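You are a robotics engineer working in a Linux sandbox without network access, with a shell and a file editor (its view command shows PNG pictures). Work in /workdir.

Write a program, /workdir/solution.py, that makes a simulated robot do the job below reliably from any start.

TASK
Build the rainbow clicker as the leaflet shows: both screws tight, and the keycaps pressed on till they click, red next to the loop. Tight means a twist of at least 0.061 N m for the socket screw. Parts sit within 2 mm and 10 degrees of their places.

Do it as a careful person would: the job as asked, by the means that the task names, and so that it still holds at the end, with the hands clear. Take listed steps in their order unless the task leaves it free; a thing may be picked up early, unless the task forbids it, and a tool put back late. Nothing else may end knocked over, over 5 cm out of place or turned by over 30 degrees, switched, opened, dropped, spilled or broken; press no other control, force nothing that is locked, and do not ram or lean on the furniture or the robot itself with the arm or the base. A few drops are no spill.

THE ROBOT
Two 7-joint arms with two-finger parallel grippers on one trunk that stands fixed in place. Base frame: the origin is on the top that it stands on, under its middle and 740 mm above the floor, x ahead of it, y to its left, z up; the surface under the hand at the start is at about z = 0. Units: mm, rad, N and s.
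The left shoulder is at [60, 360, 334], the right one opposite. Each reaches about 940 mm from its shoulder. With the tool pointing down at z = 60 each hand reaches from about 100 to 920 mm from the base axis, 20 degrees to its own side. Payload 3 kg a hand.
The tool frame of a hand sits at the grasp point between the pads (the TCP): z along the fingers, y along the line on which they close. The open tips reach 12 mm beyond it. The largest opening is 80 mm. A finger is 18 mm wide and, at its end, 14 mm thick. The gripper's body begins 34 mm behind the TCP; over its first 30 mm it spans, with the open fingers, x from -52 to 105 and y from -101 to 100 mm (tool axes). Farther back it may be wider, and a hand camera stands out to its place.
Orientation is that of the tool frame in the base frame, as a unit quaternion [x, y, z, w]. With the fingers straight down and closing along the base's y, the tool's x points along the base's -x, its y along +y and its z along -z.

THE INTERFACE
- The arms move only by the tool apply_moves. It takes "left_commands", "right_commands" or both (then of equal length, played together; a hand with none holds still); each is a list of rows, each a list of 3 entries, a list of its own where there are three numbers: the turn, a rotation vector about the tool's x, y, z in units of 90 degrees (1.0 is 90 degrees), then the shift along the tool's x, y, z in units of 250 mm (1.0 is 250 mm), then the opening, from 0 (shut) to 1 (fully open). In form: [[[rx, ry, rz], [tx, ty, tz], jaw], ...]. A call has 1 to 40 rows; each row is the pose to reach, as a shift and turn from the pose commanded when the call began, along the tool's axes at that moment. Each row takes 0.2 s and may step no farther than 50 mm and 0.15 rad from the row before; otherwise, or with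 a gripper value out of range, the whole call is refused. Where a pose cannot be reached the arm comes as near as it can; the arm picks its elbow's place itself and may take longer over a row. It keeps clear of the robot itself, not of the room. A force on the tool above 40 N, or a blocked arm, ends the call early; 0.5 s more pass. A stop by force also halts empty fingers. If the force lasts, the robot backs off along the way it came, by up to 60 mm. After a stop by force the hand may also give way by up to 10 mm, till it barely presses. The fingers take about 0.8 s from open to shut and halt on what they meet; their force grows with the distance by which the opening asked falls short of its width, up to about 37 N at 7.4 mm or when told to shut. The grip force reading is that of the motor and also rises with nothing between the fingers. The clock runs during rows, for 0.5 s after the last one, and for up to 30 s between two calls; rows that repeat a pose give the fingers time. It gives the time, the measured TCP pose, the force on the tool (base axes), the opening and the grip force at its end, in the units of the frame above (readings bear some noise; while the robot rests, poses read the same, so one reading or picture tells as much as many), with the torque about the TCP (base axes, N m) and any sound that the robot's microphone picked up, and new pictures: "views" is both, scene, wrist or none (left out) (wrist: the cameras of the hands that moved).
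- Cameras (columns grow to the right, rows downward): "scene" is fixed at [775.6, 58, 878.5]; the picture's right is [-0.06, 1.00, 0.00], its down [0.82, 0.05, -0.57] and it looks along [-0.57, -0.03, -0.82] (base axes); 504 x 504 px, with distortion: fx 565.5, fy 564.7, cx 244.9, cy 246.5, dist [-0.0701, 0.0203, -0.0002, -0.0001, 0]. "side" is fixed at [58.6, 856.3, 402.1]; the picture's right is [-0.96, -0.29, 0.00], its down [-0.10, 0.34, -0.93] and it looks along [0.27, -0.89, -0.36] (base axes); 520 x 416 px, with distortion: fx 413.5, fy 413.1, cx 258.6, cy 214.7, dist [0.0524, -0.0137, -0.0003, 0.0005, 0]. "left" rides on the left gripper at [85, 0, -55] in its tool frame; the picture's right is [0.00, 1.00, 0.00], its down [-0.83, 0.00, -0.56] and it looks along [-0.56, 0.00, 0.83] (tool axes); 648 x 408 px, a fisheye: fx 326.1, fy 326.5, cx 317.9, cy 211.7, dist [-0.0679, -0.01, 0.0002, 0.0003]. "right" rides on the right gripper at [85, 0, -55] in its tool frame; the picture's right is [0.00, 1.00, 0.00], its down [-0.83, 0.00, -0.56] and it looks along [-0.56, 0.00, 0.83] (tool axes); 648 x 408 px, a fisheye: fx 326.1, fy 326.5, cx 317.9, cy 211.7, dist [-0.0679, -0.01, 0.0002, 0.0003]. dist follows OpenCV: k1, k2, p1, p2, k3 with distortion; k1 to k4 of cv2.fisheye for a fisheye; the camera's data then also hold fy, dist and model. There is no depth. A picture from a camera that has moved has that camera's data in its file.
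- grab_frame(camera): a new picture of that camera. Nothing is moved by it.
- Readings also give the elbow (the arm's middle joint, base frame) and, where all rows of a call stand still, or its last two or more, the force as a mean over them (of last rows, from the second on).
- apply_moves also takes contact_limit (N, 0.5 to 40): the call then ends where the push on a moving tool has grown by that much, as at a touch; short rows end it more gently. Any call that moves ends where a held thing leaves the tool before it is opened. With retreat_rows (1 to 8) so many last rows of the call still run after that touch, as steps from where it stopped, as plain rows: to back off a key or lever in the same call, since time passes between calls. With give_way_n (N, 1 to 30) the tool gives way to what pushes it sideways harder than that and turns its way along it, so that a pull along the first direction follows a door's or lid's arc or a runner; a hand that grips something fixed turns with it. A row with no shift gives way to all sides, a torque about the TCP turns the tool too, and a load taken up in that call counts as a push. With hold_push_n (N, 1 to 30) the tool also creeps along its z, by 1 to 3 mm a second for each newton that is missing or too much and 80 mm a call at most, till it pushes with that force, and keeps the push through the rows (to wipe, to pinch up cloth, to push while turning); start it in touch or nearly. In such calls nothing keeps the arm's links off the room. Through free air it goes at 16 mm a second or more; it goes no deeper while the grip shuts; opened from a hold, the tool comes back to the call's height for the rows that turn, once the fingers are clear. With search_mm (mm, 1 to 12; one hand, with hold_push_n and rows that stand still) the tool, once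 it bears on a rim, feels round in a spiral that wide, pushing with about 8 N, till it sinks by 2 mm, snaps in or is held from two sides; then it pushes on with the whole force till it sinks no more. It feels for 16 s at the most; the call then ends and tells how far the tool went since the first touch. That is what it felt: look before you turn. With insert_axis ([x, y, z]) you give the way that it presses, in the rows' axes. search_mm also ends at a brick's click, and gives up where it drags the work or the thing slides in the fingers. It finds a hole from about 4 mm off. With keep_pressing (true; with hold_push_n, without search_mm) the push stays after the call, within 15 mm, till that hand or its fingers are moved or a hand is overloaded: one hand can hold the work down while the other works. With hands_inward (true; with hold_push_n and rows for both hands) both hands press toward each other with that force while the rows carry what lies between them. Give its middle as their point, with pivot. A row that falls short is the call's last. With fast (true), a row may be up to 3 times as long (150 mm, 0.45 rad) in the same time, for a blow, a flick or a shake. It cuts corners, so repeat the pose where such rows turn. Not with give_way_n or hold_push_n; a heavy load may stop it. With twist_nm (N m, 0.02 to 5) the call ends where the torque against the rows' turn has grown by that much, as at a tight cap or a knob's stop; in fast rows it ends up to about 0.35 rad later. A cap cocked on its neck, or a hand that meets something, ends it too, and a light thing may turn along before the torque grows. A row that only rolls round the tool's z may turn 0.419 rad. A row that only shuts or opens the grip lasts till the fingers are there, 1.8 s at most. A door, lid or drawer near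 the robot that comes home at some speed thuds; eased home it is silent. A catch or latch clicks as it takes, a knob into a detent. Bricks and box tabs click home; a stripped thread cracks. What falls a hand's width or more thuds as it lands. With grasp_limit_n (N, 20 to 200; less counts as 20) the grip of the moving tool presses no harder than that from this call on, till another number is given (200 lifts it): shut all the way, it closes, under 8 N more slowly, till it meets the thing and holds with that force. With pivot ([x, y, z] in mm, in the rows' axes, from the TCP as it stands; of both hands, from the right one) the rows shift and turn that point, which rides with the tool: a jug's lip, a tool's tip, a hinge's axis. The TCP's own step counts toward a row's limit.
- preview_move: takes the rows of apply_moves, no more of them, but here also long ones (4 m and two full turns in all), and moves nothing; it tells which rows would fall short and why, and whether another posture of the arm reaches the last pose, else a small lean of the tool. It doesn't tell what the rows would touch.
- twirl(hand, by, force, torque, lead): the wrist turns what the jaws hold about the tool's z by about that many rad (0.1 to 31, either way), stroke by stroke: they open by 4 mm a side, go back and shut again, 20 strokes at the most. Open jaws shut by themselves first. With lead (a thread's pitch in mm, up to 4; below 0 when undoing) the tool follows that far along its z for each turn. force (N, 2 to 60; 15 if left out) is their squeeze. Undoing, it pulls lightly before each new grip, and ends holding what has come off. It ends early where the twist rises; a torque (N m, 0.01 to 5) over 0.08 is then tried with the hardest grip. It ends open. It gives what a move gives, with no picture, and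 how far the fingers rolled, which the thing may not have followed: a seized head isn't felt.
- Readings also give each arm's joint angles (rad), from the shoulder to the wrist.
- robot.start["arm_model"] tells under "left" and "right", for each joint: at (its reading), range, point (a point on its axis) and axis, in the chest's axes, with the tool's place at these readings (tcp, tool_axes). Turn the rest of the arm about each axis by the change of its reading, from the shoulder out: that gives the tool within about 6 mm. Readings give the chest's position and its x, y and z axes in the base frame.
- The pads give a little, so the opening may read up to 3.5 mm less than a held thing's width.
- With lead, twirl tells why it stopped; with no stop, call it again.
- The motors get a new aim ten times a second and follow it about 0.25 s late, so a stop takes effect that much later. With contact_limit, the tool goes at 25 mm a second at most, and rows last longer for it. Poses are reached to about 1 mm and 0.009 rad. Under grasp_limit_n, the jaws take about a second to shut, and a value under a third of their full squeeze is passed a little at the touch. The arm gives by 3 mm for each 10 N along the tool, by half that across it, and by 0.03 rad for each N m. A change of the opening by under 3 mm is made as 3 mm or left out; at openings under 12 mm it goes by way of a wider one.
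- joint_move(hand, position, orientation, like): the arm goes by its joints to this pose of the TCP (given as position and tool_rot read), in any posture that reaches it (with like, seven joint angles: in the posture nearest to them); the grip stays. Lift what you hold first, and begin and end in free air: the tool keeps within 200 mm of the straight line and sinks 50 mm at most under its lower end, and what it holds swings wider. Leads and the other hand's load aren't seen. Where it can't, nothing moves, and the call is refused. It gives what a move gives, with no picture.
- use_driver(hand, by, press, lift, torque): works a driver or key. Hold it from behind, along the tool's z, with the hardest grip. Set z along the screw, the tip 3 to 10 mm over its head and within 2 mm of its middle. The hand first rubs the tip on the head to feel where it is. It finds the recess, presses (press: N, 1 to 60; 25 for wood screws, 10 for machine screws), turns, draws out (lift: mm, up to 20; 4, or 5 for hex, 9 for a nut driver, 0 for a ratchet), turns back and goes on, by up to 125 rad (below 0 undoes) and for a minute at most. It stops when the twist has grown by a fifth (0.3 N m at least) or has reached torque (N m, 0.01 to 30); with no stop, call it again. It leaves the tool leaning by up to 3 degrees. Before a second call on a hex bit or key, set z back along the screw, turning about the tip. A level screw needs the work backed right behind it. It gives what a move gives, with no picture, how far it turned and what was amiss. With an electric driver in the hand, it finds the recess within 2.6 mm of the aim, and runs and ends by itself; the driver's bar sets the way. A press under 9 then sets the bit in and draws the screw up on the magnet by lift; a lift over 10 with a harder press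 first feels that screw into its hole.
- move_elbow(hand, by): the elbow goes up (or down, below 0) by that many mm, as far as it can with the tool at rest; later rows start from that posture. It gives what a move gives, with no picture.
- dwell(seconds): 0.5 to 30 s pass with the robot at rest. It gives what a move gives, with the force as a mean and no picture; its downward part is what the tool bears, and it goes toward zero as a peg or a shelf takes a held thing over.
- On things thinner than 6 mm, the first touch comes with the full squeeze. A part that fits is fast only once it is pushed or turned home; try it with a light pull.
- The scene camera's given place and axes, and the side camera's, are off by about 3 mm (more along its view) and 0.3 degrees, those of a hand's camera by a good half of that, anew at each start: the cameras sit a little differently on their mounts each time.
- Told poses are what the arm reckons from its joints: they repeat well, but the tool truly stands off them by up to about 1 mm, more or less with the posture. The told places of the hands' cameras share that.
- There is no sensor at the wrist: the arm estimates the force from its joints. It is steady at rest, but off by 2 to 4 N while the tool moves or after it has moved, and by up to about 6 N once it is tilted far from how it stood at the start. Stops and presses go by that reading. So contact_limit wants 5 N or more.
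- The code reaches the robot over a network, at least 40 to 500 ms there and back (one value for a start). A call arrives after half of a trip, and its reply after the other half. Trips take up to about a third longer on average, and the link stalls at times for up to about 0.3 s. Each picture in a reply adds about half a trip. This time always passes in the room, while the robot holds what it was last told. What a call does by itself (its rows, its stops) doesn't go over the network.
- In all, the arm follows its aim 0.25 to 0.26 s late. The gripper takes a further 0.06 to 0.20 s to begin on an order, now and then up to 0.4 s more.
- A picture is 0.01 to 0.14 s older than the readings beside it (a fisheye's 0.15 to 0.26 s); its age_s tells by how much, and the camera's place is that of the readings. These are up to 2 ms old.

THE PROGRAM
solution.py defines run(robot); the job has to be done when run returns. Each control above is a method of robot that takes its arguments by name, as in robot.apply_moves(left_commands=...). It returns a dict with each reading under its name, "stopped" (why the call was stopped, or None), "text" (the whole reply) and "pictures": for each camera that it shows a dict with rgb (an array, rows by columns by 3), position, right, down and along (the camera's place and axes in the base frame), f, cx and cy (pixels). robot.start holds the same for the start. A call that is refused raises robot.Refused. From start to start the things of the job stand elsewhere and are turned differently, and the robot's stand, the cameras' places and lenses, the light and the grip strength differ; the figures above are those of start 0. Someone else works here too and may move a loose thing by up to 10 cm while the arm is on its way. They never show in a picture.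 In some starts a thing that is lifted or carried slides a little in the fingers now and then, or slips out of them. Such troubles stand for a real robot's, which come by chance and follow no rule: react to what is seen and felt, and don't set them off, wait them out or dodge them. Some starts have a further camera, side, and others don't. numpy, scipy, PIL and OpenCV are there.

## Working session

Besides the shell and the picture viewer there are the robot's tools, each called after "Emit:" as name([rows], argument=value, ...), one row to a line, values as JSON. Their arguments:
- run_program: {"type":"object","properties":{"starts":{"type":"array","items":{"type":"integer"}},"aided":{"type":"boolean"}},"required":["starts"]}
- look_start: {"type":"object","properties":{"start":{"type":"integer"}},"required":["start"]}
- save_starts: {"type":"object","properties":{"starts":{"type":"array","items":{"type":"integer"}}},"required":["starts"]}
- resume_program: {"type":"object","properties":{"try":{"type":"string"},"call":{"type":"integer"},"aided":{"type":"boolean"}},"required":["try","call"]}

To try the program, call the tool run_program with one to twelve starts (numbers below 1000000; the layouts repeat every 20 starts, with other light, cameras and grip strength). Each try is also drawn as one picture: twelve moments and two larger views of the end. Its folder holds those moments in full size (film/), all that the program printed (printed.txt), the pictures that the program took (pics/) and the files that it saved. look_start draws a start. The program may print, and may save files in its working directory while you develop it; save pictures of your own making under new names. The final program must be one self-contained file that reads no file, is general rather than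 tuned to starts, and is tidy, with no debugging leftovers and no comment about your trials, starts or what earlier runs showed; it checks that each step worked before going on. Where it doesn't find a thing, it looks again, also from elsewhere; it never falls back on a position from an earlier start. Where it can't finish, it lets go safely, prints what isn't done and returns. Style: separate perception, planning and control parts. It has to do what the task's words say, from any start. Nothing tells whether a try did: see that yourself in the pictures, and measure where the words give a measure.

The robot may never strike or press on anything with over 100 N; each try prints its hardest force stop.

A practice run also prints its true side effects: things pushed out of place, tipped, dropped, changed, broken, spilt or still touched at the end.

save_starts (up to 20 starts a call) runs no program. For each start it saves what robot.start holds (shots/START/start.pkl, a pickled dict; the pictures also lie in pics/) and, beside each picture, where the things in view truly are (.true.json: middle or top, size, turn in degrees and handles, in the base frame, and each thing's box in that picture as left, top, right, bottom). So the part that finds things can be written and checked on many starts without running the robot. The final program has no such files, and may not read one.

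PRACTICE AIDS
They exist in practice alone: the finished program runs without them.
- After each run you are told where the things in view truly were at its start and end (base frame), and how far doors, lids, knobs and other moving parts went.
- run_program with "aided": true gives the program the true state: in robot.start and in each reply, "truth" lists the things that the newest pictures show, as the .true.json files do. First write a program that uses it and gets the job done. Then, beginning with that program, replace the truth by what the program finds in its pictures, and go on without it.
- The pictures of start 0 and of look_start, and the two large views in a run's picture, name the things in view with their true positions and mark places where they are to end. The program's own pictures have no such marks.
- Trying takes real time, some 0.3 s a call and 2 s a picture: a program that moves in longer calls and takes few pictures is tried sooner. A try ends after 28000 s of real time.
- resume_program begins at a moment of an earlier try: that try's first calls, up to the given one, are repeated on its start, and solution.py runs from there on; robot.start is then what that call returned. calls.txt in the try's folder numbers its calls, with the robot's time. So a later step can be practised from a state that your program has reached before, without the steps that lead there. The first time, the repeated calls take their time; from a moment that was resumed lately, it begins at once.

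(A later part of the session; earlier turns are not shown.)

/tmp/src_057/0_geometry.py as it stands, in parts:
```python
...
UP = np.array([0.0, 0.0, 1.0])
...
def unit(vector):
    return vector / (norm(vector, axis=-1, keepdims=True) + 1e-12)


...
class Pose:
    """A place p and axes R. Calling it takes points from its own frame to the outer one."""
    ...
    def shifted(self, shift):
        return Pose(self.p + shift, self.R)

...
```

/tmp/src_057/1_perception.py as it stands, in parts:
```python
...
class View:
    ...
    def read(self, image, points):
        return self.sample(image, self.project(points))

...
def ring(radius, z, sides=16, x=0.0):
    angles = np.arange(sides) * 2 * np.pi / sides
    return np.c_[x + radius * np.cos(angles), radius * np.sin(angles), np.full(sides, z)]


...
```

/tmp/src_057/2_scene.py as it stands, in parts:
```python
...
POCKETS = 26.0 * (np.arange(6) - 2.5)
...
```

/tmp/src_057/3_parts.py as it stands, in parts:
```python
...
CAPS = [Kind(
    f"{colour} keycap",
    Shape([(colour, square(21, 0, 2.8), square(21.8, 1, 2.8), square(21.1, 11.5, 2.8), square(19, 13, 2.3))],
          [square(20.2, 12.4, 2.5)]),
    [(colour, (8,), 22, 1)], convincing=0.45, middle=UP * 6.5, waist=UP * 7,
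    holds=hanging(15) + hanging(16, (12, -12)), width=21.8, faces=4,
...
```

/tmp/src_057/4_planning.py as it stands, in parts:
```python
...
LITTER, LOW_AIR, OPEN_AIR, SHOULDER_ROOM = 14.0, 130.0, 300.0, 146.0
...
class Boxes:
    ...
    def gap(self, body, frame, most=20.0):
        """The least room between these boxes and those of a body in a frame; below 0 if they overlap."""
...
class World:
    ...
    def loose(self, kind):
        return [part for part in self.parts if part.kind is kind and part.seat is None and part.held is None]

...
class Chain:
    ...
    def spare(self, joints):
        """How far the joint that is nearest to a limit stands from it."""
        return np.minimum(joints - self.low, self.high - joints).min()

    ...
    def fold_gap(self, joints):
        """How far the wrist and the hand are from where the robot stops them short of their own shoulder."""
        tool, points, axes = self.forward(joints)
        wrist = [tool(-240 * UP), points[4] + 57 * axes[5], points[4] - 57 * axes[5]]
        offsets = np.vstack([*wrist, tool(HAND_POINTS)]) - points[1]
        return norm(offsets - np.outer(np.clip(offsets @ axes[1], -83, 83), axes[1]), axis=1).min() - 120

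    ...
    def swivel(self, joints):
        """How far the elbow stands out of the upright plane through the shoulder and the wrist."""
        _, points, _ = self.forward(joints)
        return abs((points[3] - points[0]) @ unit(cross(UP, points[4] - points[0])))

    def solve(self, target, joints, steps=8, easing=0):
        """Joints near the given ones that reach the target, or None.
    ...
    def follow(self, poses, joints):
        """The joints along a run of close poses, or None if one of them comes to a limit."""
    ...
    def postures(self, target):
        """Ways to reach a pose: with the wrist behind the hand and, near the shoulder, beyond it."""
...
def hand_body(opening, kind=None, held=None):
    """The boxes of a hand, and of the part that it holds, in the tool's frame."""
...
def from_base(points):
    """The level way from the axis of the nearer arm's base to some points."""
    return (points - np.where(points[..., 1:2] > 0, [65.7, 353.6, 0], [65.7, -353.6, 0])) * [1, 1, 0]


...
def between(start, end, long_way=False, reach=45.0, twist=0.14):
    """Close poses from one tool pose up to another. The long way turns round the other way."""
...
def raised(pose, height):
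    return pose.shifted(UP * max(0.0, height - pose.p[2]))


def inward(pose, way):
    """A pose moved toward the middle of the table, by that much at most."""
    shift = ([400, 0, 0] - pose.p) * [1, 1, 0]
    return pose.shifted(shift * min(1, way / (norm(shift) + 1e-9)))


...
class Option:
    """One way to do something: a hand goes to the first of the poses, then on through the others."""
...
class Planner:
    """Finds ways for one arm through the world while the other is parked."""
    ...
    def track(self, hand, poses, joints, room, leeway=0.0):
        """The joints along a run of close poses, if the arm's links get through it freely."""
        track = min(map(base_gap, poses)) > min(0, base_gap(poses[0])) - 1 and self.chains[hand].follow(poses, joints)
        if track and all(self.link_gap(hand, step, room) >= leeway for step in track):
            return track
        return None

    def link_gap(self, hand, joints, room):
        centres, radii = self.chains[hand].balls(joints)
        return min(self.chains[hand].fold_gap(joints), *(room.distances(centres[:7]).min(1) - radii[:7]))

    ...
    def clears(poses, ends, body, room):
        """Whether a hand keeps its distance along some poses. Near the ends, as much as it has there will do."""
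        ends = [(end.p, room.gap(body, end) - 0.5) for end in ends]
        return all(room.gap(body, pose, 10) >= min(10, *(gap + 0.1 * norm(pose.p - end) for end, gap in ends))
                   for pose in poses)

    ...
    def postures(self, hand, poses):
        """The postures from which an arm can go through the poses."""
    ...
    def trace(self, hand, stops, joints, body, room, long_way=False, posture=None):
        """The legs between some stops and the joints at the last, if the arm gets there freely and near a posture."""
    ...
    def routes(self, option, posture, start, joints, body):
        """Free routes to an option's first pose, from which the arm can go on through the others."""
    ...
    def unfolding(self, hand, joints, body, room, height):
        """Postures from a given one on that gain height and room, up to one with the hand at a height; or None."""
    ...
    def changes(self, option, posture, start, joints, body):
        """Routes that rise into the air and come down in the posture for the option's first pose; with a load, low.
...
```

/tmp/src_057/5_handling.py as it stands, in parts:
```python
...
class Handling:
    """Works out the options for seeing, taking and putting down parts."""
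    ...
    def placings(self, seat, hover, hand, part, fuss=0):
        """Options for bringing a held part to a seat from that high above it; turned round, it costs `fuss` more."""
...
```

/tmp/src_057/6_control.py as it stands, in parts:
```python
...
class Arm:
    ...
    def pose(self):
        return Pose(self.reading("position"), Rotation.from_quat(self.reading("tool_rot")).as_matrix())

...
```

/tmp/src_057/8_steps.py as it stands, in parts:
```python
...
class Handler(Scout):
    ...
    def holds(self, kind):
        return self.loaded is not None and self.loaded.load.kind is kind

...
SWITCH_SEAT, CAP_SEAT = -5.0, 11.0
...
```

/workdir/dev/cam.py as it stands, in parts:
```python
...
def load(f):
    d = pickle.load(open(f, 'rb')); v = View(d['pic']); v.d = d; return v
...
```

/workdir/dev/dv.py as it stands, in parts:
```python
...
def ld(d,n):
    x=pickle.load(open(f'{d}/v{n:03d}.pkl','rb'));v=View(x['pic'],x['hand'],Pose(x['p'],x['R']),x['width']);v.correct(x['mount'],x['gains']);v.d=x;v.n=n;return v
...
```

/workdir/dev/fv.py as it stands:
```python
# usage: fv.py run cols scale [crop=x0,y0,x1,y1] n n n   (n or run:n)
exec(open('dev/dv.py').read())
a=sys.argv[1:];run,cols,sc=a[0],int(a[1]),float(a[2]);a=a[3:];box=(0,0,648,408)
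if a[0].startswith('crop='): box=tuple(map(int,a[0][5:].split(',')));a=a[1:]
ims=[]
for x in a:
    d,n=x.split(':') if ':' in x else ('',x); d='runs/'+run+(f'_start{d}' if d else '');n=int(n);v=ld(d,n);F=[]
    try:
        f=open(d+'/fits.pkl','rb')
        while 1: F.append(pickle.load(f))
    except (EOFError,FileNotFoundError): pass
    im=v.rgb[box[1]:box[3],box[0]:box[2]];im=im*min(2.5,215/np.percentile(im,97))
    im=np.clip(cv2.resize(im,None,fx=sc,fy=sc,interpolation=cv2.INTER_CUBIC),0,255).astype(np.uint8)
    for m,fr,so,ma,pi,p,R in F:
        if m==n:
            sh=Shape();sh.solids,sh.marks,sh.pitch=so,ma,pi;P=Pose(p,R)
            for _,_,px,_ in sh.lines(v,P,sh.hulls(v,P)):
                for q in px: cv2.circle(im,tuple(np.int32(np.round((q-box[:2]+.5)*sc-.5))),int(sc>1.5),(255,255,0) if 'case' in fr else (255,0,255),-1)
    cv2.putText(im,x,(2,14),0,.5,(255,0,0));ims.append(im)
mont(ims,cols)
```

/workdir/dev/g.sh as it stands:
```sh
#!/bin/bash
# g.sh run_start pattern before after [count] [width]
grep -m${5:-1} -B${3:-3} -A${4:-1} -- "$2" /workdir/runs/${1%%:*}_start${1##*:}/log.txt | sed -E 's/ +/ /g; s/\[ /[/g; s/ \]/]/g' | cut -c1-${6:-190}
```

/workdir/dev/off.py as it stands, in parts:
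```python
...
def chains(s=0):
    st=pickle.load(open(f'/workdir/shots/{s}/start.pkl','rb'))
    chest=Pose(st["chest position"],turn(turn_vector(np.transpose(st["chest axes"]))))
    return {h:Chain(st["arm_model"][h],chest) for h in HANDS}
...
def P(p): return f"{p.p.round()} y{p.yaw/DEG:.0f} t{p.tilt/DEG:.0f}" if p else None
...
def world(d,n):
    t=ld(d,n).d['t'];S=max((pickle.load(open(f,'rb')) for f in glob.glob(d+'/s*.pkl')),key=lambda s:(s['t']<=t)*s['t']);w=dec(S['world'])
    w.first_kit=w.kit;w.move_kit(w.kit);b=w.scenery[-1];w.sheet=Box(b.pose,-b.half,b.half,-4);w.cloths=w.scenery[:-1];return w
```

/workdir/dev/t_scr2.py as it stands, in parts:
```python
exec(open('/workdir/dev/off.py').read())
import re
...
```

```bash
cd /workdir && dev/g.sh 057:256 "STEP 9" 0 75 1 200 | grep -v fit_standing | cut -c1-190
```

```text
 718.9 STEP 9 fit_screw 94.0 real 686
 725.5 take see the screw left c1 [413.06 294.78 54.4] y-150.0 t165.0 [0.2 0.2 -0. 2.7 0.4 0.5 0.3] cpu0.3
 729.2 take see the screw left c5 [429. 258. 61.45] y90.0 t180.0 [0.1 0.2 0.2 2.8 -0.2 0.2 -1.2] cpu0.1
 732.9 take see the screw left c20 [379.6 280.54 64.76] y-30.0 t165.0 [-0.3 0.1 0.5 2.8 -0.3 0.5 -3.2] cpu0.1
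 733.8 fit screw [76, 77, 78] [376.83 263.18 4.72] y63.1 t80.0 s0.43 True TRUE [0.4 0.4 -0.2] y-59.0 t80
 733.8 SETBACK found no way to take the screw v78
 741.3 take get at the screw left c115 [383.26 275.82 15.] y-116.9 t180.0 [0.5 0.2 -0.1 2.9 0.4 0.1 1.1] cpu0.1
 742.3 pick v79 d [0.63 0.18 -0.] [-2. 0. 0.3] ag0.68 es0.89 TRUE [0.8 1. -0.2] y-59.0 t80
 747.2 press 2.5 went 0.5 to 11.95 [-0.1 -1.1 3.4] 20.1
 749.3 grip 7.1 [1.8 -1.1 0.3] 31.0
 756.2 take lay the screw down left c12 [407.28 41.05 15.25] y120.0 t180.0 [0.5 0.4 0.2 2.5 -0.2 0.3 -0.1] cpu0.9
 759.7 press 4 went 4.2 to 12.15 [0.1 0.3 1.7] 7.1
 763.4 grip 0.0 [0.7 0.8 0.5] 23.9
 765.3 take see the screw left c1 [422.17 16.5 54.73] y120.0 t165.0 [0.6 0.5 0.2 2.2 -0.2 0.8 -0.1] cpu0.1
 769.1 take see the screw left c5 [454.37 40.38 61.78] y-120.0 t180.0 [0.8 0.4 -0.1 2.4 0.1 0.4 1.6] cpu0.1
 774.6 take see the screw left c16 [410.58 -3.41 61.78] y30.0 t180.0 [0.2 0.5 0.6 2.3 -0.6 0.5 -1.4] cpu0.1
 775.4 fit screw [80, 81, 82] [400.55 54.65 4.72] y-62.6 t80.0 s0.43 True TRUE [-0.4 -0.3 -0.2] y176.0 t80
 778.2 take take the screw left c6 [407.8 40.65 17.97] y-62.6 t150.0 [0.1 0.8 0.8 2. -0.7 1.2 -3.] cpu0.0
 779.0 pick v83 d [1.06 -0.24 0.] [-1.3 -0. 0.2] ag0.53 es0.86 TRUE [-0.8 0.7 -0.2] y176.0 t80
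 787.3 press 2.5 went 1.0 to 14.65 [-3.1 0.7 3.1] 20.1
 789.3 grip 7.1 [-3.5 -0.6 1.4] 31.0
 796.9 take bring the screw to its place left c-9 [251.17 -55.9 44.01] y51.0 t130.1 [0.9 0.6 0.5 2.1 -0.9 1.4 -0.2] cpu0.1
 798.5 fit_hold v84 d [0.27 -0.05 -0.06] [0. 0. -0.] ag0.58 es0.70 TRUE [0.4 0.4 -0.2] y-111.0 t1
 798.5 fit_case v84 [0.43 0.26 -0.02] ag0.62 es0.90
 806.3 press 5.33 went 5.2 to 37.75 [-3. -0.6 -3.3] 7.1
 810.1 screw_lean [85] [1.3 -6.07 -0.] TRUE [-17.4 -52.1 -20.6] y-118.0 t80
 812.1 take see the screw left c2 [205.83 -26.74 76.1] y30.0 t165.0 [0.5 0.3 0.7 2.6 -0.9 0.6 -0.6] cpu0.1
 815.4 take see the screw left c3 [247.39 -31.61 83.15] y-60.0 t180.0 [-0. 0.4 1. 2.6 -0.9 0.5 -2.5] cpu0.1
 816.2 fit_case v87 [-7.65 -6.69 0.82] ag0.41 es0.41
 816.2 SETBACK the case is not where it was v87
 830.2 fit_case v90 [-7.82 -7.46 1.28] ag0.49 es0.41
 836.9 take see the screw left c2 [296.73 3.83 65.78] y180.0 t150.0 [0. 0.5 0.8 2.4 0. 0.8 0.8] cpu0.1
 844.0 take see the screw left c3 [241.91 -23.85 83.15] y-60.0 t180.0 [-0.2 0.6 1.2 2.5 -1.1 0.6 -2.3] cpu0.1
 844.8 fit_case v92 [0.15 1.21 -0.77] ag0.42 es0.37
 844.8 screw_lean [91, 92] None TRUE [-11.9 -59.7 -20.6] y-118.0 t80
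 844.8 SETBACK the screw does not stand in its hole v92
 847.1 elbow [-0.34 0.57 1.33 2.57 -0.98 0.68 -2.38] [0.02 0.2 1.04 2.63 -0.41 0.44 -2.77]
 853.9 take see the screw left c2 [296.68 3.69 65.79] y180.0 t150.0 [0.5 0.4 0.4 2.4 0.4 0.8 0.6] cpu0.3
 854.7 screw_lean [93] None TRUE [-11.9 -59.7 -20.6] y-118.0 t80
 860.3 take see the screw left c3 [251.86 -21.31 83.16] y-90.0 t180.0 [-0. 0.4 1. 2.6 -0.8 0.5 -3.1] cpu0.1
 861.2 screw_lean [94] None TRUE [-11.9 -59.7 -20.6] y-118.0 t80
 863.3 take see the screw left c25 [269.96 0.2 86.46] y-30.0 t165.0 [-0. 0.4 1. 2.5 -0.3 0.7 -2.4] cpu0.1
 864.1 screw_lean [95] None TRUE [-11.9 -59.7 -20.6] y-118.0 t80
 869.0 take see the screw left c21 [256.94 -41.31 86.46] y180.0 t165.0 [1.1 0.2 0. 2.6 -0.8 0.3 1.9] cpu0.1
 869.8 screw_lean [96] None TRUE [-11.9 -59.7 -20.6] y-118.0 t80
 872.5 take see the screw left c2 [285.41 3.69 76.1] y180.0 t165.0 [0.9 0.2 0.1 2.5 0.4 0.6 0.6] cpu0.1
 878.2 take see the screw left c5 [280.83 -1.49 83.16] y-60.0 t180.0 [0.5 0.2 0.5 2.6 -0.3 0.3 -3.] cpu0.1
 880.5 take see the screw left c6 [206.86 -21.31 83.16] y-90.0 t180.0 [0.5 0.2 0.6 2.7 -0.4 0.3 -3.2] cpu0.1
 881.4 fit screw [97, 98, 99] [250.03 -41.75 42.75] y-179.5 t180.0 s0.03 True TRUE [-10. -59.3 -28.4] y-118.0 t80
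 888.5 take see the screw left c2 [277.41 -58.31 54.4] y180.0 t165.0 [1.1 0.4 -0.1 2.4 0.5 0.6 0.6] cpu0.1
 894.6 take see the screw left c3 [243.86 -83.31 61.45] y-90.0 t180.0 [0.5 0.4 0.6 2.4 -0.6 0.4 -3.1] cpu0.1
 897.5 take see the screw left c9 [249.04 -54.34 61.45] y-30.0 t180.0 [0.7 0.3 0.4 2.5 -0.4 0.3 -2.2] cpu0.1
 898.4 fit screw [100, 101, 102] [233.78 -95.38 4.72] y-38.8 t80.0 s0.53 True TRUE [-0.2 -0.4 -0.2] y-118.0 t80
 898.4 SETBACK found no way to take the screw v102
 909.7 take see the green keycap right c0 [238.85 -110.96 48.08] y-150.0 t150.0 [0. 0.3 0.8 2.7 -0.1 0.7 0.4] cpu0.1
 917.0 take see the green keycap right c25 [245.03 -138.45 68.75] y90.0 t165.0 [-0.7 0.4 1.4 2.8 -1. 0.7 -3.] cpu0.6
 917.8 fit green keycap [103, 104] [188.5 -119.62 0.19] y-170.2 t32.5 s0.77 False TRUE [-0.1 -0.7 -0.7] y-170.0 t31
 923.7 take see the green keycap right c25 [218.13 -91.85 68.75] y-30.0 t165.0 [-0.5 0.3 1.3 3. -0.2 0.2 -1.7] cpu0.8
 924.6 fit green keycap [103, 104, 105] [188.62 -119.96 0.22] y-171.4 t33.7 s0.72 False TRUE [-0.1 -0.5 -0.6] y-170.0 t31
 943.6 take see the green keycap left c26 [155.03 -128.28 68.75] y-90.0 t165.0 [0.9 0.5 0.5 2.2 -0.4 0.8 -3.] cpu1.2
 944.5 fit green keycap [103, 104, 105, 106] [188. -120.23 0.46] y-172.2 t32.3 s0.65 False TRUE [0.4 -0.3 -1.] y-170.0 t31
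 952.4 take see the purple keycap left c2 [273.02 -91.73 58.4] y-150.0 t165.0 [1.3 0.4 -0.2 2.3 0.7 0.5 1.] cpu0.1
 966.3 take see the purple keycap right c2 [311.46 -113.93 58.4] y-90.0 t165.0 [-0. 0.3 0.8 2.7 -0.7 0.6 -0.2] cpu0.1
 967.1 fit purple keycap [107, 108] [257.45 -132.74 2.45] y168.5 t0.0 s0.81 True TRUE [0.5 -0.3 0.] y-100.0 t0
 967.1 SETBACK found no way to take the screw v108
 971.2 take get at the screw right c115 [244.84 -104.26 15.] y-38.8 t180.0 [-0. 0.3 0.7 2.8 -1.3 0.2 -0.6] cpu0.2
 972.1 pick v109 d [0.32 -0.02 -0.] [0. -0. -0.] ag0.50 es0.65 TRUE [-0.5 -0.2 -0.2] y-118.0 t80
 977.8 press 2.5 went 0.5 to 11.95 [-2. -0.8 4.1] 20.1
 979.9 grip 7.1 [-0.9 -0.4 0.5] 31.3
 986.8 take lay the screw down right c10 [393.59 -57.93 15.25] y30.0 t180.0 [-0.4 0.7 1. 2.4 -1.2 0.6 -2.1] cpu1.1
 990.3 press 4 went 3.2 to 12.15 [0.9 1.5 2.] 7.1
 993.8 grip 0.0 [0.6 -1.3 0.4] 24.1
 993.8 elbow [-0.39 0.7 0.96 2.43 -1.17 0.6 -2.13] [0.15 0.42 0.48 2.5 -0.62 0.32 -2.48]
 999.3 take see the screw right c0 [390.39 -15.01 44.34] y-90.0 t150.0 [0.6 0.5 0.3 2.1 -0.6 1. -0.3] cpu0.2
1002.6 take see the screw right c25 [408.49 -18.32 65.01] y-30.0 t165.0 [-0.1 0.5 0.8 2.4 -0.3 0.5 -1.8] cpu0.1
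1005.9 take see the screw right c25 [348.88 -41.73 65.01] y60.0 t165.0 [-0.1 0.5 0.9 2.4 -0.7 0.8 -2.8] cpu0.1
```

```bash
cd /workdir && python dev/fv.py 057 3 0.8 256:84 256:85 256:86 256:87 256:88 256:89; cat > /tmp/t.py <<'EOF'
import pickle,glob,numpy as np
last={}
for f in sorted(glob.glob('runs/057_start256/v*.pkl'))[70:145]:
    d=pickle.load(open(f,'rb'))
    for t in d['truth'] or []:
        if t['name'] in('top plate','clicker case'):
            k=t['name'];v=(tuple(np.round(t['centre'])),t['yaw'],t['tilt'])
            if last.get(k)!=v: print(f[-7:-4],round(d['t']),k,np.round(t['centre'],1),t['yaw'],t['tilt'])
            last[k]=v
EOF
python /tmp/t.py; awk '$2>795 && $2<817' runs/057_start256/calls.txt
```

```text
070 668 top plate [256.  45.  23.] -89.0 0
072 699 clicker case [255.  54.  11.] -89.0 0
085 810 top plate [250.  52.  28.] -89.0 3
085 810 clicker case [250.  60.  17.] -89.0 3
115 1038 top plate [250.  53.  29.] -89.0 2
115 1038 clicker case [250.  62.  17.] -89.0 3
116 1043 top plate [250.  53.  29.] -89.0 3
116 1043 clicker case [250.  61.  17.] -89.0 3
117 1047 top plate [250.  52.  28.] -89.0 3
132 1146 top plate [251.  46.  37.] -90.0 4
134 1282 top plate [252.  46.  37.] -90.0 4
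530 796.9 s apply_moves
531 797.7 s apply_moves
532 798.5 s apply_moves
533 799.9 s apply_moves
534 801.5 s apply_moves
535 802.4 s apply_moves
536 803.2 s apply_moves
537 804.0 s apply_moves
538 804.9 s apply_moves
539 806.3 s apply_moves
540 807.8 s apply_moves
541 809.3 s apply_moves
542 810.1 s apply_moves
543 810.7 s preview_move
544 812.1 s apply_moves
545 813.0 s apply_moves
546 813.4 s preview_move
547 815.4 s apply_moves
548 816.2 s apply_moves
```

View /workdir/pics/a.png

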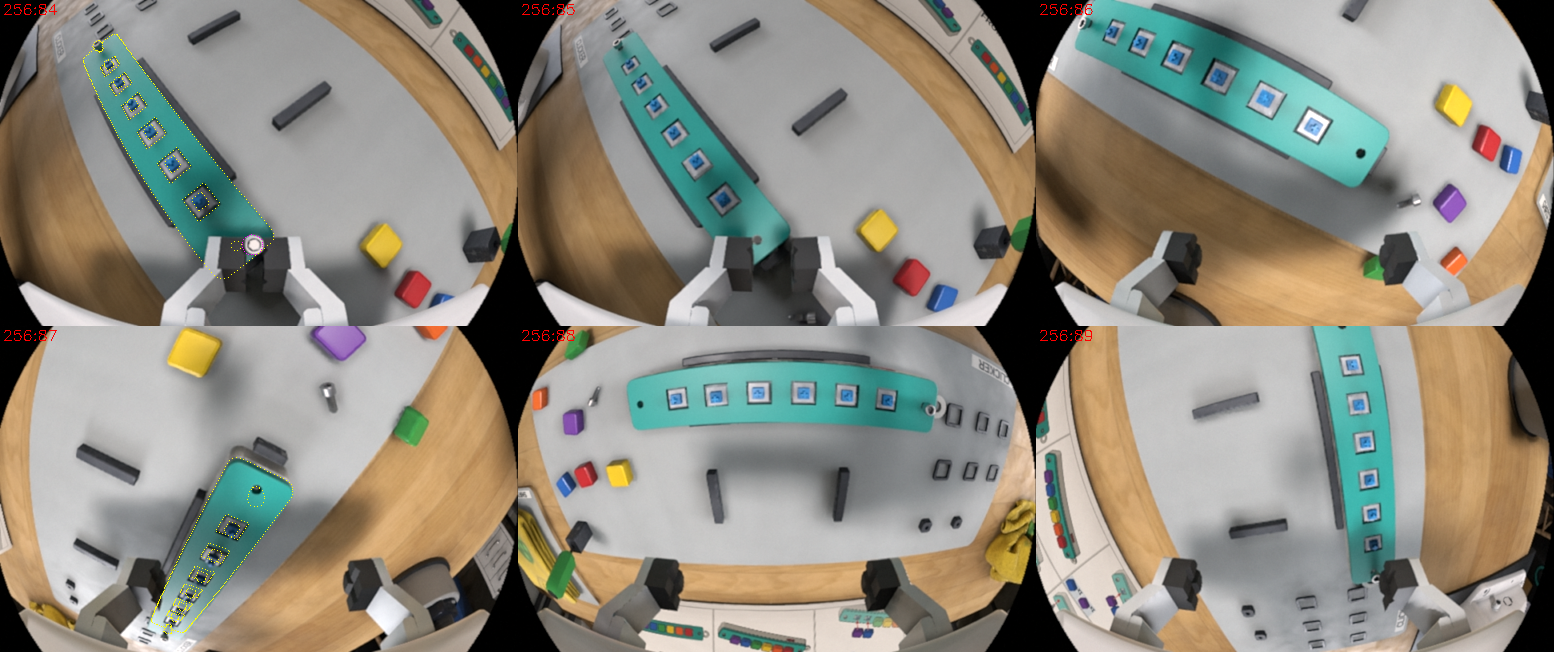

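```bash
cd /workdir && cat > /tmp/t.py <<'EOF'
exec(open('dev/off.py').read())
import time
d='runs/057_start241';v=ld(d,141);w=world(d,141);ch=chains(1);c=ch['right'];pl=Planner(ch,w);H=Handling(pl)
q=v.d['q'];print(q,c.low,c.high,P(v.tool),c.fold_gap(q),c.spare(q),c.swivel(q))
part=w.loose(CAPS[4])[0];part.held=CAPS[4].holds[0]
body=hand_body(21,part.kind,part.held)
tasks=H.placings(Pose([POCKETS[4],0,CAP_SEAT]),24,'right',part)
for o in tasks:
    for po in pl.postures('right',o.poses):
        t=time.time();r=list(itertools.islice(pl.routes(o,po,v.tool,q,body),3));r2=list(pl.changes(o,po,v.tool,q,body))
        print(round(o.cost),P(o.poses[0]),po.round(1),len(r),len(r2),round(time.time()-t,1))
for dz in (-24,-12,0,6,12,15,30):
    qq=c.solve(v.tool.shifted(UP*dz),q);print(dz,qq if qq is None else (qq.round(2),c.fold_gap(qq).round()))
print([p.round(2) for p in c.postures(v.tool)])
EOF
python /tmp/t.py; awk '$2>1614 && $2<1630' runs/057_start241/calls.txt
```

```text
[-0.12  0.15  0.18  2.98 -1.22  0.02  1.06] [-2.86 -1.73 -2.86  0.1  -2.86 -0.58 -3.65] [2.86 1.73 2.86 3.04 2.86 3.12 2.08] [ 300. -260.   45.] y-167 t180 55.680579869157725 0.05386999999999986 9.290162795121631
-9 [246. -52.  72.] y87 t180 [ 0.5  0.1  0.5  2.8 -0.3  0.2 -3.4] 0 0 0.9
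-9 [246. -52.  72.] y-93 t180 [ 1.   0.1  0.   2.8 -0.   0.2 -0.5] 0 0 0.8
-24 (array([ 0.02,  0.3 ,  0.03,  2.84, -1.72,  0.  ,  1.54]), np.float64(107.0))
-12 (array([-0.03,  0.23,  0.07,  2.91, -1.49,  0.01,  1.3 ]), np.float64(82.0))
0 (array([-0.11,  0.15,  0.17,  2.98, -1.23,  0.02,  1.06]), np.float64(56.0))
6 (array([-0.16,  0.11,  0.25,  3.02, -1.07,  0.02,  0.93]), np.float64(42.0))
12 (array([-0.24,  0.06,  0.38,  3.07, -0.81,  0.02,  0.72]), np.float64(22.0))
15 None
30 None
[array([ 0.09,  0.33,  0.49,  2.66,  2.45, -0.24, -2.13]), array([ 0.53,  0.32, -0.25,  2.61, -2.76, -0.23, -3.44]), array([ 0.8 ,  0.15, -0.08,  2.98,  1.22,  0.02, -0.73]), array([-0.04,  0.15,  0.1 ,  2.98, -1.21,  0.01,  1.05])]
1030 1614.4 s apply_moves
1031 1615.1 s apply_moves
1032 1616.1 s apply_moves
1033 1618.1 s apply_moves
1034 1618.9 s apply_moves
1035 1619.7 s apply_moves
1036 1620.5 s apply_moves
1037 1621.2 s apply_moves
1038 1622.2 s apply_moves
1039 1623.4 s apply_moves
1040 1625.8 s apply_moves
1041 1626.8 s apply_moves
```

```bash
cd /workdir && grep -n "LOW_AIR\|JOINT_STEPS\|^LITTER" src/4_planning.py | head -5; cat >> /tmp/t.py <<'EOF'
room=pl.room('right',litter=LITTER);pose=v.tool
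out=unit(from_base(pose.p));print(out)
for name,corner in [('in160',raised(inward(pose,160),LOW_AIR)),('in160o',raised(inward(pose,160),OPEN_AIR)),('self',pose)]+[(f'out{a},{b}',pose.shifted(out*a+UP*b)) for a,b in((30,20),(60,60),(100,100),(40,60))]+[(f'in{a},{b}',inward(pose,a).shifted(UP*b)) for a,b in((30,20),(60,30),(100,30),(100,60))]:
    path=[pose]+between(pose,corner,twist=.3)
    f=c.follow(path,q);t=pl.track('right',path,q,room,min(0,pl.link_gap('right',q,room))-3)
    cl=pl.clears(between(pose,corner,reach=15),(pose,corner),body,room)
    print(name,f and f[-1].round(2),bool(t),cl,[round(room.gap(body,p,10),1) for p in [pose]+between(pose,corner,reach=15)][:8],f and pl.unfolding('right',f[-1],body,room,LOW_AIR) is not None)
print(P(w.holder),[(p.kind.name,P(p.pose)) for p in w.parts if not p.seat])
EOF
python /tmp/t.py | tail -14
```

```text
8:LITTER, LOW_AIR, OPEN_AIR, SHOULDER_ROOM = 14.0, 130.0, 300.0, 146.0
189:JOINT_STEPS = np.vstack([size * unit(lattice(*[(-1, 0, 1)] * 4, [0], [0], [0])) for size in (0.12, 0.3, 0.6, 1.0)])
467:            steps = sorted((step for step in last + JOINT_STEPS if chain.spare(step) >= least), key=gain)[:-60:-1]
491:        for air in [LOW_AIR] * loaded + [OPEN_AIR]:
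[array([ 0.09,  0.33,  0.49,  2.66,  2.45, -0.24, -2.13]), array([ 0.53,  0.32, -0.25,  2.61, -2.76, -0.23, -3.44]), array([ 0.8 ,  0.15, -0.08,  2.98,  1.22,  0.02, -0.73]), array([-0.04,  0.15,  0.1 ,  2.98, -1.21,  0.01,  1.05])]
[0.93 0.37 0.  ]
in160 None False False [np.float64(0.9), np.float64(-5.3), np.float64(-9.0), np.float64(-1.8), np.float64(5.8), np.float64(-1.0), np.float64(2.5), np.float64(9.0)] None
in160o None False False [np.float64(0.9), np.float64(-3.3), np.float64(1.4), 10, 10, 10, 10, 10] None
self [-0.11  0.15  0.17  2.98 -1.23  0.02  1.06] True True [np.float64(0.9), np.float64(0.9)] False
out30,20 None False False [np.float64(0.9), np.float64(-8.9), np.float64(-9.6), np.float64(-3.0)] None
out60,60 None False False [np.float64(0.9), np.float64(-8.9), np.float64(-2.9), np.float64(3.7), np.float64(3.3), np.float64(-6.2), np.float64(-14.1)] None
out100,100 None False False [np.float64(0.9), np.float64(-8.9), np.float64(-2.9), np.float64(3.7), np.float64(3.3), np.float64(-6.2), np.float64(-14.1), np.float64(-9.5)] None
out40,60 None False False [np.float64(0.9), np.float64(-7.0), np.float64(1.1), np.float64(9.9), 10, np.float64(3.7)] None
in30,20 None False False [np.float64(0.9), np.float64(-4.5), np.float64(-7.6), np.float64(-2.7)] None
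in60,30 None False False [np.float64(0.9), np.float64(-5.2), np.float64(-8.9), np.float64(-2.6), np.float64(6.5), np.float64(-0.2)] None
in100,30 [-0.31  0.09  0.82  2.9  -0.35  0.18  0.63] True False [np.float64(0.9), np.float64(-5.9), np.float64(-8.8), np.float64(3.0), np.float64(1.4), np.float64(-6.6), np.float64(-10.6), np.float64(-7.1)] True
in100,60 None False False [np.float64(0.9), np.float64(-5.3), np.float64(-7.3), np.float64(0.2), np.float64(5.4), np.float64(1.4), np.float64(8.1), 10] None
[ 370. -254.    6.] y-93 t0 [('blue keycap', '[ 300. -260.    7.] y0 t0'), ('purple keycap', '[ 258. -236.    7.] y0 t0'), ('screwdriver', '[ 371. -253.    6.] y-93 t0')]
```

```bash
cd /workdir && cat > /tmp/t.py <<'EOF'
exec(open('dev/off.py').read())
import time
d='runs/057_start241';v=ld(d,141);w=world(d,141);ch=chains(1);c=ch['right'];pl=Planner(ch,w);H=Handling(pl)
q=v.d['q']
part=w.loose(CAPS[4])[0];part.held=CAPS[4].holds[0]
body=hand_body(21,part.kind,part.held)
tasks=list(H.placings(Pose([POCKETS[4],0,CAP_SEAT]),24,'right',part))
room=pl.room('right',litter=LITTER)
def onward(p,qq):
    for o in tasks:
        for po in pl.postures('right',o.poses):
            if next(pl.routes(o,po,p,qq,body),None): return 'route'
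            if next(pl.changes(o,po,p,qq,body),None): return 'change'
for p in [ld(d,n).tool for n in (140,139,138,137)]+[v.tool.shifted(s) for s in np.vstack([ring(60,10,8),ring(100,30,8)])]:
    o=Option(0,'right',[p]);t=time.time();res=[]
    for po in pl.postures('right',o.poses):
        r=next(pl.routes(o,po,v.tool,q,body),None)
        if r:
            qq=c.follow(sum(r.legs,[]),q)[-1];res.append((qq.round(1),onward(p,qq)))
    way=pl.trace('right',[v.tool,p],q,body,room)
    print(P(p),res,way and (way[1].round(1),onward(p,way[1])),round(time.time()-t,1))
EOF
python /tmp/t.py
```

```text
Traceback (most recent call last):
  File "/tmp/t.py", line 19, in <module>
    qq=c.follow(sum(r.legs,[]),q)[-1];res.append((qq.round(1),onward(p,qq)))
       ~~~~~~~~~~~~~~~~~~~~~~~~~~^^^^
TypeError: 'NoneType' object is not subscriptable
```

```bash
cd /workdir && sed -i 's/qq=c.follow(sum(r.legs,\[\]),q)\[-1\];res.append((qq.round(1),onward(p,qq)))/res.append((len(r.legs),po.round(1),onward(p,po)))/' /tmp/t.py && python /tmp/t.py
```

```text
[ 194. -153.   69.] y-90 t120 [(1, array([ 1.3,  0.4, -0. ,  2.5, -0.3,  1.3, -0.1]), 'change')] (array([ 0.4,  0.5,  0.7,  2.5, -0.6,  1.4,  0.2]), 'route') 0.8
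[ 304. -191.   51.] y-90 t150 [] None 0.1
[ 205. -220.   70.] y-60 t120 [] None 0.4
[ 345. -216.   50.] y-90 t150 [] None 0.1
[ 360. -260.   55.] y-167 t180 [(1, array([0.3, 0.1, 0. , 3. , 0.1, 0.1, 0.1]), 'change'), (1, array([-0.1,  0.1,  0.3,  2.9, -0.4,  0.1,  0.4]), 'change')] (array([-0.4,  0.2,  0.5,  2.9, -0.7,  0.1,  0.6]), 'change') 1.8
[ 343. -217.   55.] y-167 t180 [] None 0.6
[ 300. -200.   55.] y-167 t180 [] None 0.3
[ 258. -217.   55.] y-167 t180 [] None 0.3
[ 240. -260.   55.] y-167 t180 [] None 0.0
[ 258. -302.   55.] y-167 t180 [] None 0.0
[ 300. -320.   55.] y-167 t180 [] None 0.1
[ 343. -302.   55.] y-167 t180 [] None 0.1
[ 400. -260.   75.] y-167 t180 [] None 0.1
[ 371. -189.   75.] y-167 t180 [] None 0.1
[ 300. -160.   75.] y-167 t180 [] None 0.6
[ 229. -189.   75.] y-167 t180 [] None 0.3
[ 200. -260.   75.] y-167 t180 [] None 0.0
[ 229. -330.   75.] y-167 t180 [] None 0.0
[ 300. -360.   75.] y-167 t180 [] None 0.3
[ 371. -330.   75.] y-167 t180 [] None 0.5
```

```bash
cd /workdir && sed -n 1,32p src/2_scene.py && sed -n 1,188p src/4_planning.py
```

```text
# ======================================================================================
# Perception: the kit and what stands round it
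# ======================================================================================

MAT_THICKNESS = 8.0
MAT = (-270, -60, -20), (270, 180, 0)
CASE_HEIGHT = 16.0
PLATE_REST = np.array([0.0, 90.0, 15.0])
PLATE_SEAT = 7.5
POCKETS = 26.0 * (np.arange(6) - 2.5)
SCREW_HOLES = (-94.0, 94.0)
HOLDER_PLACE = np.array([235.0, 135.0, 0.0])
HOLDER_HEIGHT = 34.0


def plate_shape(top=0.0, solids=()):
    slab = "teal", oblong(208, 38, top - 6, 5), oblong(208, 38, top - 0.6, 5), oblong(207, 37, top, 4.5)
    marks = [square(14.6, top, x=x) for x in POCKETS] + [ring(2.55, top, x=x) for x in SCREW_HOLES]
    return Shape([slab, *solids], marks, pitch=2)


def case_shape(solids=()):
    marks = [square(14.3, 0, x=x) for x in POCKETS] + [ring(2.3, 1.5, x=x) for x in SCREW_HOLES]
    pads = [oblong(16, 34, 1.5, 3, x) for x in SCREW_HOLES]
    return Shape(solids, marks + pads + [oblong(208, 38, 0, 5)], pitch=2)


PLATE = plate_shape()
LOOP = Shape(marks=[ring(9.3, -0.5), ring(4.3, -0.5)])
HOLDER = Shape([("black", square(22, 0, 3), square(22, HOLDER_HEIGHT, 3))], [ring(2.3, HOLDER_HEIGHT)], pitch=1)


# ======================================================================================
# Planning: the model of the room
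# ======================================================================================

BASE = Pose()
SWITCH_FRAMES = lattice([-155, -200, -245], [10, 65], [0])
SCREW_STANDS = lattice([-155, -205], [130], [0])
LITTER, LOW_AIR, OPEN_AIR, SHOULDER_ROOM = 14.0, 130.0, 300.0, 146.0
SIDE = {"left": 1, "right": -1}
OTHER = {"left": "right", "right": "left"}


class Boxes:
    """Several boxes, laid out for quick distance checks."""

    def __init__(self, boxes):
        self.p, self.R = np.array([b.pose.p for b in boxes]), np.array([b.pose.R for b in boxes])
        self.half, self.margin = np.array([b.half for b in boxes]), np.array([b.margin for b in boxes])

    def distances(self, points):
        local = np.einsum("nmi,mij->nmj", points[:, None] - self.p, self.R)
        return norm(np.maximum(np.abs(local) - self.half, 0), axis=2) - self.margin

    def gap(self, body, frame, most=20.0):
        """The least room between these boxes and those of a body in a frame; below 0 if they overlap."""
        centres = frame(body.p)
        near = self.distances(centres) - (norm(body.half, axis=1) + body.margin)[:, None] < most
        theirs, mine = np.nonzero(near)
        if not len(mine):
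            return most
        pairs = [(centres[theirs], frame.R @ body.R[theirs], body.half[theirs]),
                 (self.p[mine], self.R[mine], self.half[mine])]
        nearest = [centres[theirs]]
        for p, R, half in pairs[::-1] * 2:
            local = np.clip(np.einsum("ni,nij->nj", nearest[-1] - p, R), -half, half)
            nearest.append(p + np.einsum("nij,nj->ni", R, local))
        first, second = (R.transpose(0, 2, 1) for _, R, _ in pairs)
        axes = unit(np.hstack([first, second, (nearest[-1] - nearest[-2])[:, None],
                               cross(first[:, :, None], second[:, None]).reshape(-1, 9, 3)]) + 1e-7)
        apart = np.abs(np.einsum("nki,ni->nk", axes, pairs[0][0] - pairs[1][0]))
        for _, R, half in pairs:
            apart -= (np.abs(axes @ R) * half[:, None]).sum(2)
        return min(most, (apart.max(1) - body.margin[theirs] - self.margin[mine]).min())


class World:
    """What is known to stand where."""

    def __init__(self, kit, leaflet, cloths):
        self.kit, self.first_kit, self.case, self.parts = kit, kit, kit.shifted(UP * CASE_HEIGHT), []
        self.table = kit.p[2] - MAT_THICKNESS
        self.base_plates = [Box(BASE, (-104, 262 * side, -20), (155, 458 * side, 0)) for side in (-1, 1)]
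        stand = (0, -LEAFLET_WIDTH / 2, 0), (150, LEAFLET_WIDTH / 2, LEAFLET_HEIGHT)
        self.cloths, self.sheet, self.scenery = cloths, Box(leaflet, *stand, -4), cloths + [Box(leaflet, *stand, 6)]
        self.robot = [Box(BASE, (-22, -22, -20), (22, 22, 25), 32), Box(BASE, (-120, -25, 40), (68, 25, 107), 6),
                      Box(Pose(UP * 107, leaning(np.pi, 17 * DEG)), (0, 0, 0), (0, 0, 700), 26)]
        for side in (-1, 1):
            self.robot += [Box(BASE, (60, 360 * side, 0), (60, 360 * side, 340), 68),
                           Box(BASE, (-95, 265 * side, 0), (60, 455 * side, 40))]
        self.move_kit(kit)

    def move_kit(self, kit):
        """Puts the mat, with all that is on it, somewhere else."""
        for part in self.parts:
            if self.floors[1].distance(part.pose.p) < 16:
                part.pose = kit @ self.kit.inverse @ part.pose
        self.kit, self.holder = kit, kit @ Pose(HOLDER_PLACE)
        self.floors = [Box(BASE, (-2000, -2000, -500), (2000, 2000, self.table)), Box(kit, *MAT)]
        self.fixtures = ([Box(kit, at - (11, 11, 0), at + (11, 11, 2.5), 0.5) for at in SWITCH_FRAMES]
                         + [Box(kit, at - (5, 5, 0), at + (5, 5, 9), 1.4) for at in SCREW_STANDS]
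                         + [Box(kit, (x - 4, 65, 0), (x + 4, 115, 9), 0.5) for x in (-52, 52)]
                         + [Box(kit, (x - 8, -10, 0), (x + 8, 10, CASE_HEIGHT)) for x in (-112, 112)]
                         + [Box(kit, (-255, -58, -1), (-165, -38, 0)), Box(kit, (-64, -25, 0), (64, 25, 9), 0.5),
                            Box(self.holder, (-11, -11, 0), (11, 11, HOLDER_HEIGHT), 1)])

    def move_case(self, case):
        """Takes note of a new measurement of the case; if that is well off, the mat has slid."""
        if apart(case, self.kit) > 3:
            self.move_kit(case.shifted(-UP * CASE_HEIGHT))
        self.case = case
        for part in self.parts:
            if part.seat:
                part.pose = case @ part.seat

    def make_room(self, place):
        """Draws the boxes round the cloths, which are generous, back from a place where a part is seen to lie."""
        for box in self.cloths:
            local = box.pose.inverse(place)[:2]
            overlaps = box.half[:2] + 15 - np.abs(local)
            axis = overlaps.argmin()
            cut = np.clip(overlaps[axis], 0, box.half[axis]) / 2 * np.eye(3)[axis]
            box.pose, box.half = box.pose @ Pose(-np.sign(local[axis]) * cut), box.half - cut

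    @property
    def drift(self):
        """How far the mat's middle or the screwdriver's holder is from where it first was."""
        points = [np.mean(MAT, 0), HOLDER_PLACE]
        return norm(self.kit(points) - self.first_kit(points), axis=1).max()

    @property
    def surface(self):
        """How far the top of the clicker's body, as built so far, lies above that of the case."""
        return PLATE_SEAT * len(self.seated(TOP_PLATE))

    @property
    def body(self):
        return Box(self.case, (-104, -19, -CASE_HEIGHT), (104, 19, self.surface))

    def loose(self, kind):
        return [part for part in self.parts if part.kind is kind and part.seat is None and part.held is None]

    def seated(self, kind, x=None):
        return [part for part in self.parts if part.kind is kind and part.seat and x in (None, part.seat.p[0])]

    def neighbours(self, part):
        """The other small loose parts that lie close to a part."""
        return [other for kind in STOCK for other in self.loose(kind)
                if other is not part and norm(other.place - part.place) < 55]

    def beyond_mat(self, points, way):
        """Whether some places lie beyond the mat's far edge by no more than that way."""
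        (left, _, bottom), (right, far, _) = MAT
        return Box(self.kit, (left - 10, far, bottom), (right + 10, far + way, 30)).distance(points) < 1

    def floor(self, points):
        """The height of the table, the mat, the clicker or the loose top plate at some places."""
        height = np.full(np.shape(points)[:-1], self.table)
        plates = [TOP_PLATE.boxes(plate.pose)[0] for plate in self.loose(TOP_PLATE) if plate.measured]
        for box in [*self.floors[1:], self.body, *plates]:
            over = (np.abs(box.pose.inverse(points))[..., :2] < box.half[:2]).all(-1)
            height = np.where(over, np.maximum(height, box.pose.p[2] + box.half[2]), height)
        return height

    def blinds(self, kind, paint, tight=False):
        """Boxes round the known things that could pass for a part by this paint; if tight, none round the cloths."""
        boxes = self.robot + ([self.sheet] if tight else self.scenery)
        if paint not in PAINTS:
            boxes += self.fixtures + ([] if self.surface else [self.body])
        alike = next((group for group in LOOKALIKES if paint in group), [paint])
        for part in self.parts:
            if part.held or (part.kind is TOP_PLATE and (tight or part.seat)):
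                continue
            if part.seat or (part.kind is not kind and (part.kind.width > kind.width or kind is DRIVER)):
                solids = zip(part.kind.boxes(part.pose, 1 if part.measured else 3), part.kind.shape.solids)
                boxes += [box for box, (own, _) in solids if own in alike or paint not in PAINTS]
        return boxes

    def swallows(self, kind, pose):
        corners = pose(kind.middle + 0.85 * (kind.corners - kind.middle))
        return (corners[:, 2] < self.floor(corners) - 0.5).any()

    def bears(self, kind, pose, floor):
        """Whether a part can lie in this pose on a floor of that height."""
        return abs(self.floor(pose(kind.middle)) - floor) < 0.1 and not self.swallows(kind, pose)

    def props(self, kind, pose):
        """Whether a part in this pose touches two things that could hold it up."""
        others = [part for part in self.parts if part.kind is kind and norm(part.place - pose(kind.middle)) < 8]
        body = Boxes(kind.boxes(BASE))
        near = [box for box in self.floors + self.obstacles(others) if box.distance(pose(kind.corners)).min() < 20]
        return sum(Boxes([box]).gap(body, pose) < 1.5 for box in near) >= 2 and not self.swallows(kind, pose)

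    def uneven(self, place):
        """Whether there is a step or a fixture near a place that a part could lean on."""
        heights = self.floor(place + ring(16, 0))
        return np.ptp(heights) > 1.5 or any(box.distance(place) < 16 for box in self.fixtures + self.scenery)

    def obstacles(self, but=()):
        """Boxes round all that stands on the table. A screwdriver not seen elsewhere is taken to be at home."""
        boxes = self.scenery + self.robot + self.fixtures + [self.body]
        if not any(part.kind is DRIVER and (part.held or part.measured) for part in [*self.parts, *but]):
            boxes += DRIVER.boxes(self.holder, 4)
        for part in self.parts:
            if part.held is None and part not in but:
                boxes += part.kind.boxes(part.pose, 0.3 if part.seat else 1 if part.measured else 4)
        return boxes

    def hidden(self, eye, points, boxes=None):
        return np.any([box.hides(eye, points) for box in boxes or self.scenery + self.robot], 0)


# ======================================================================================
# Planning: arms and routes
# ======================================================================================

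# The middles of the camera and of the palm's ends and centre.
HAND_POINTS = np.array([(77, 0, -76), (0, -58, -76), (0, 0, -76), (0, 58, -76)])
# Short and long moves of the shoulder and the elbow in all directions.
```

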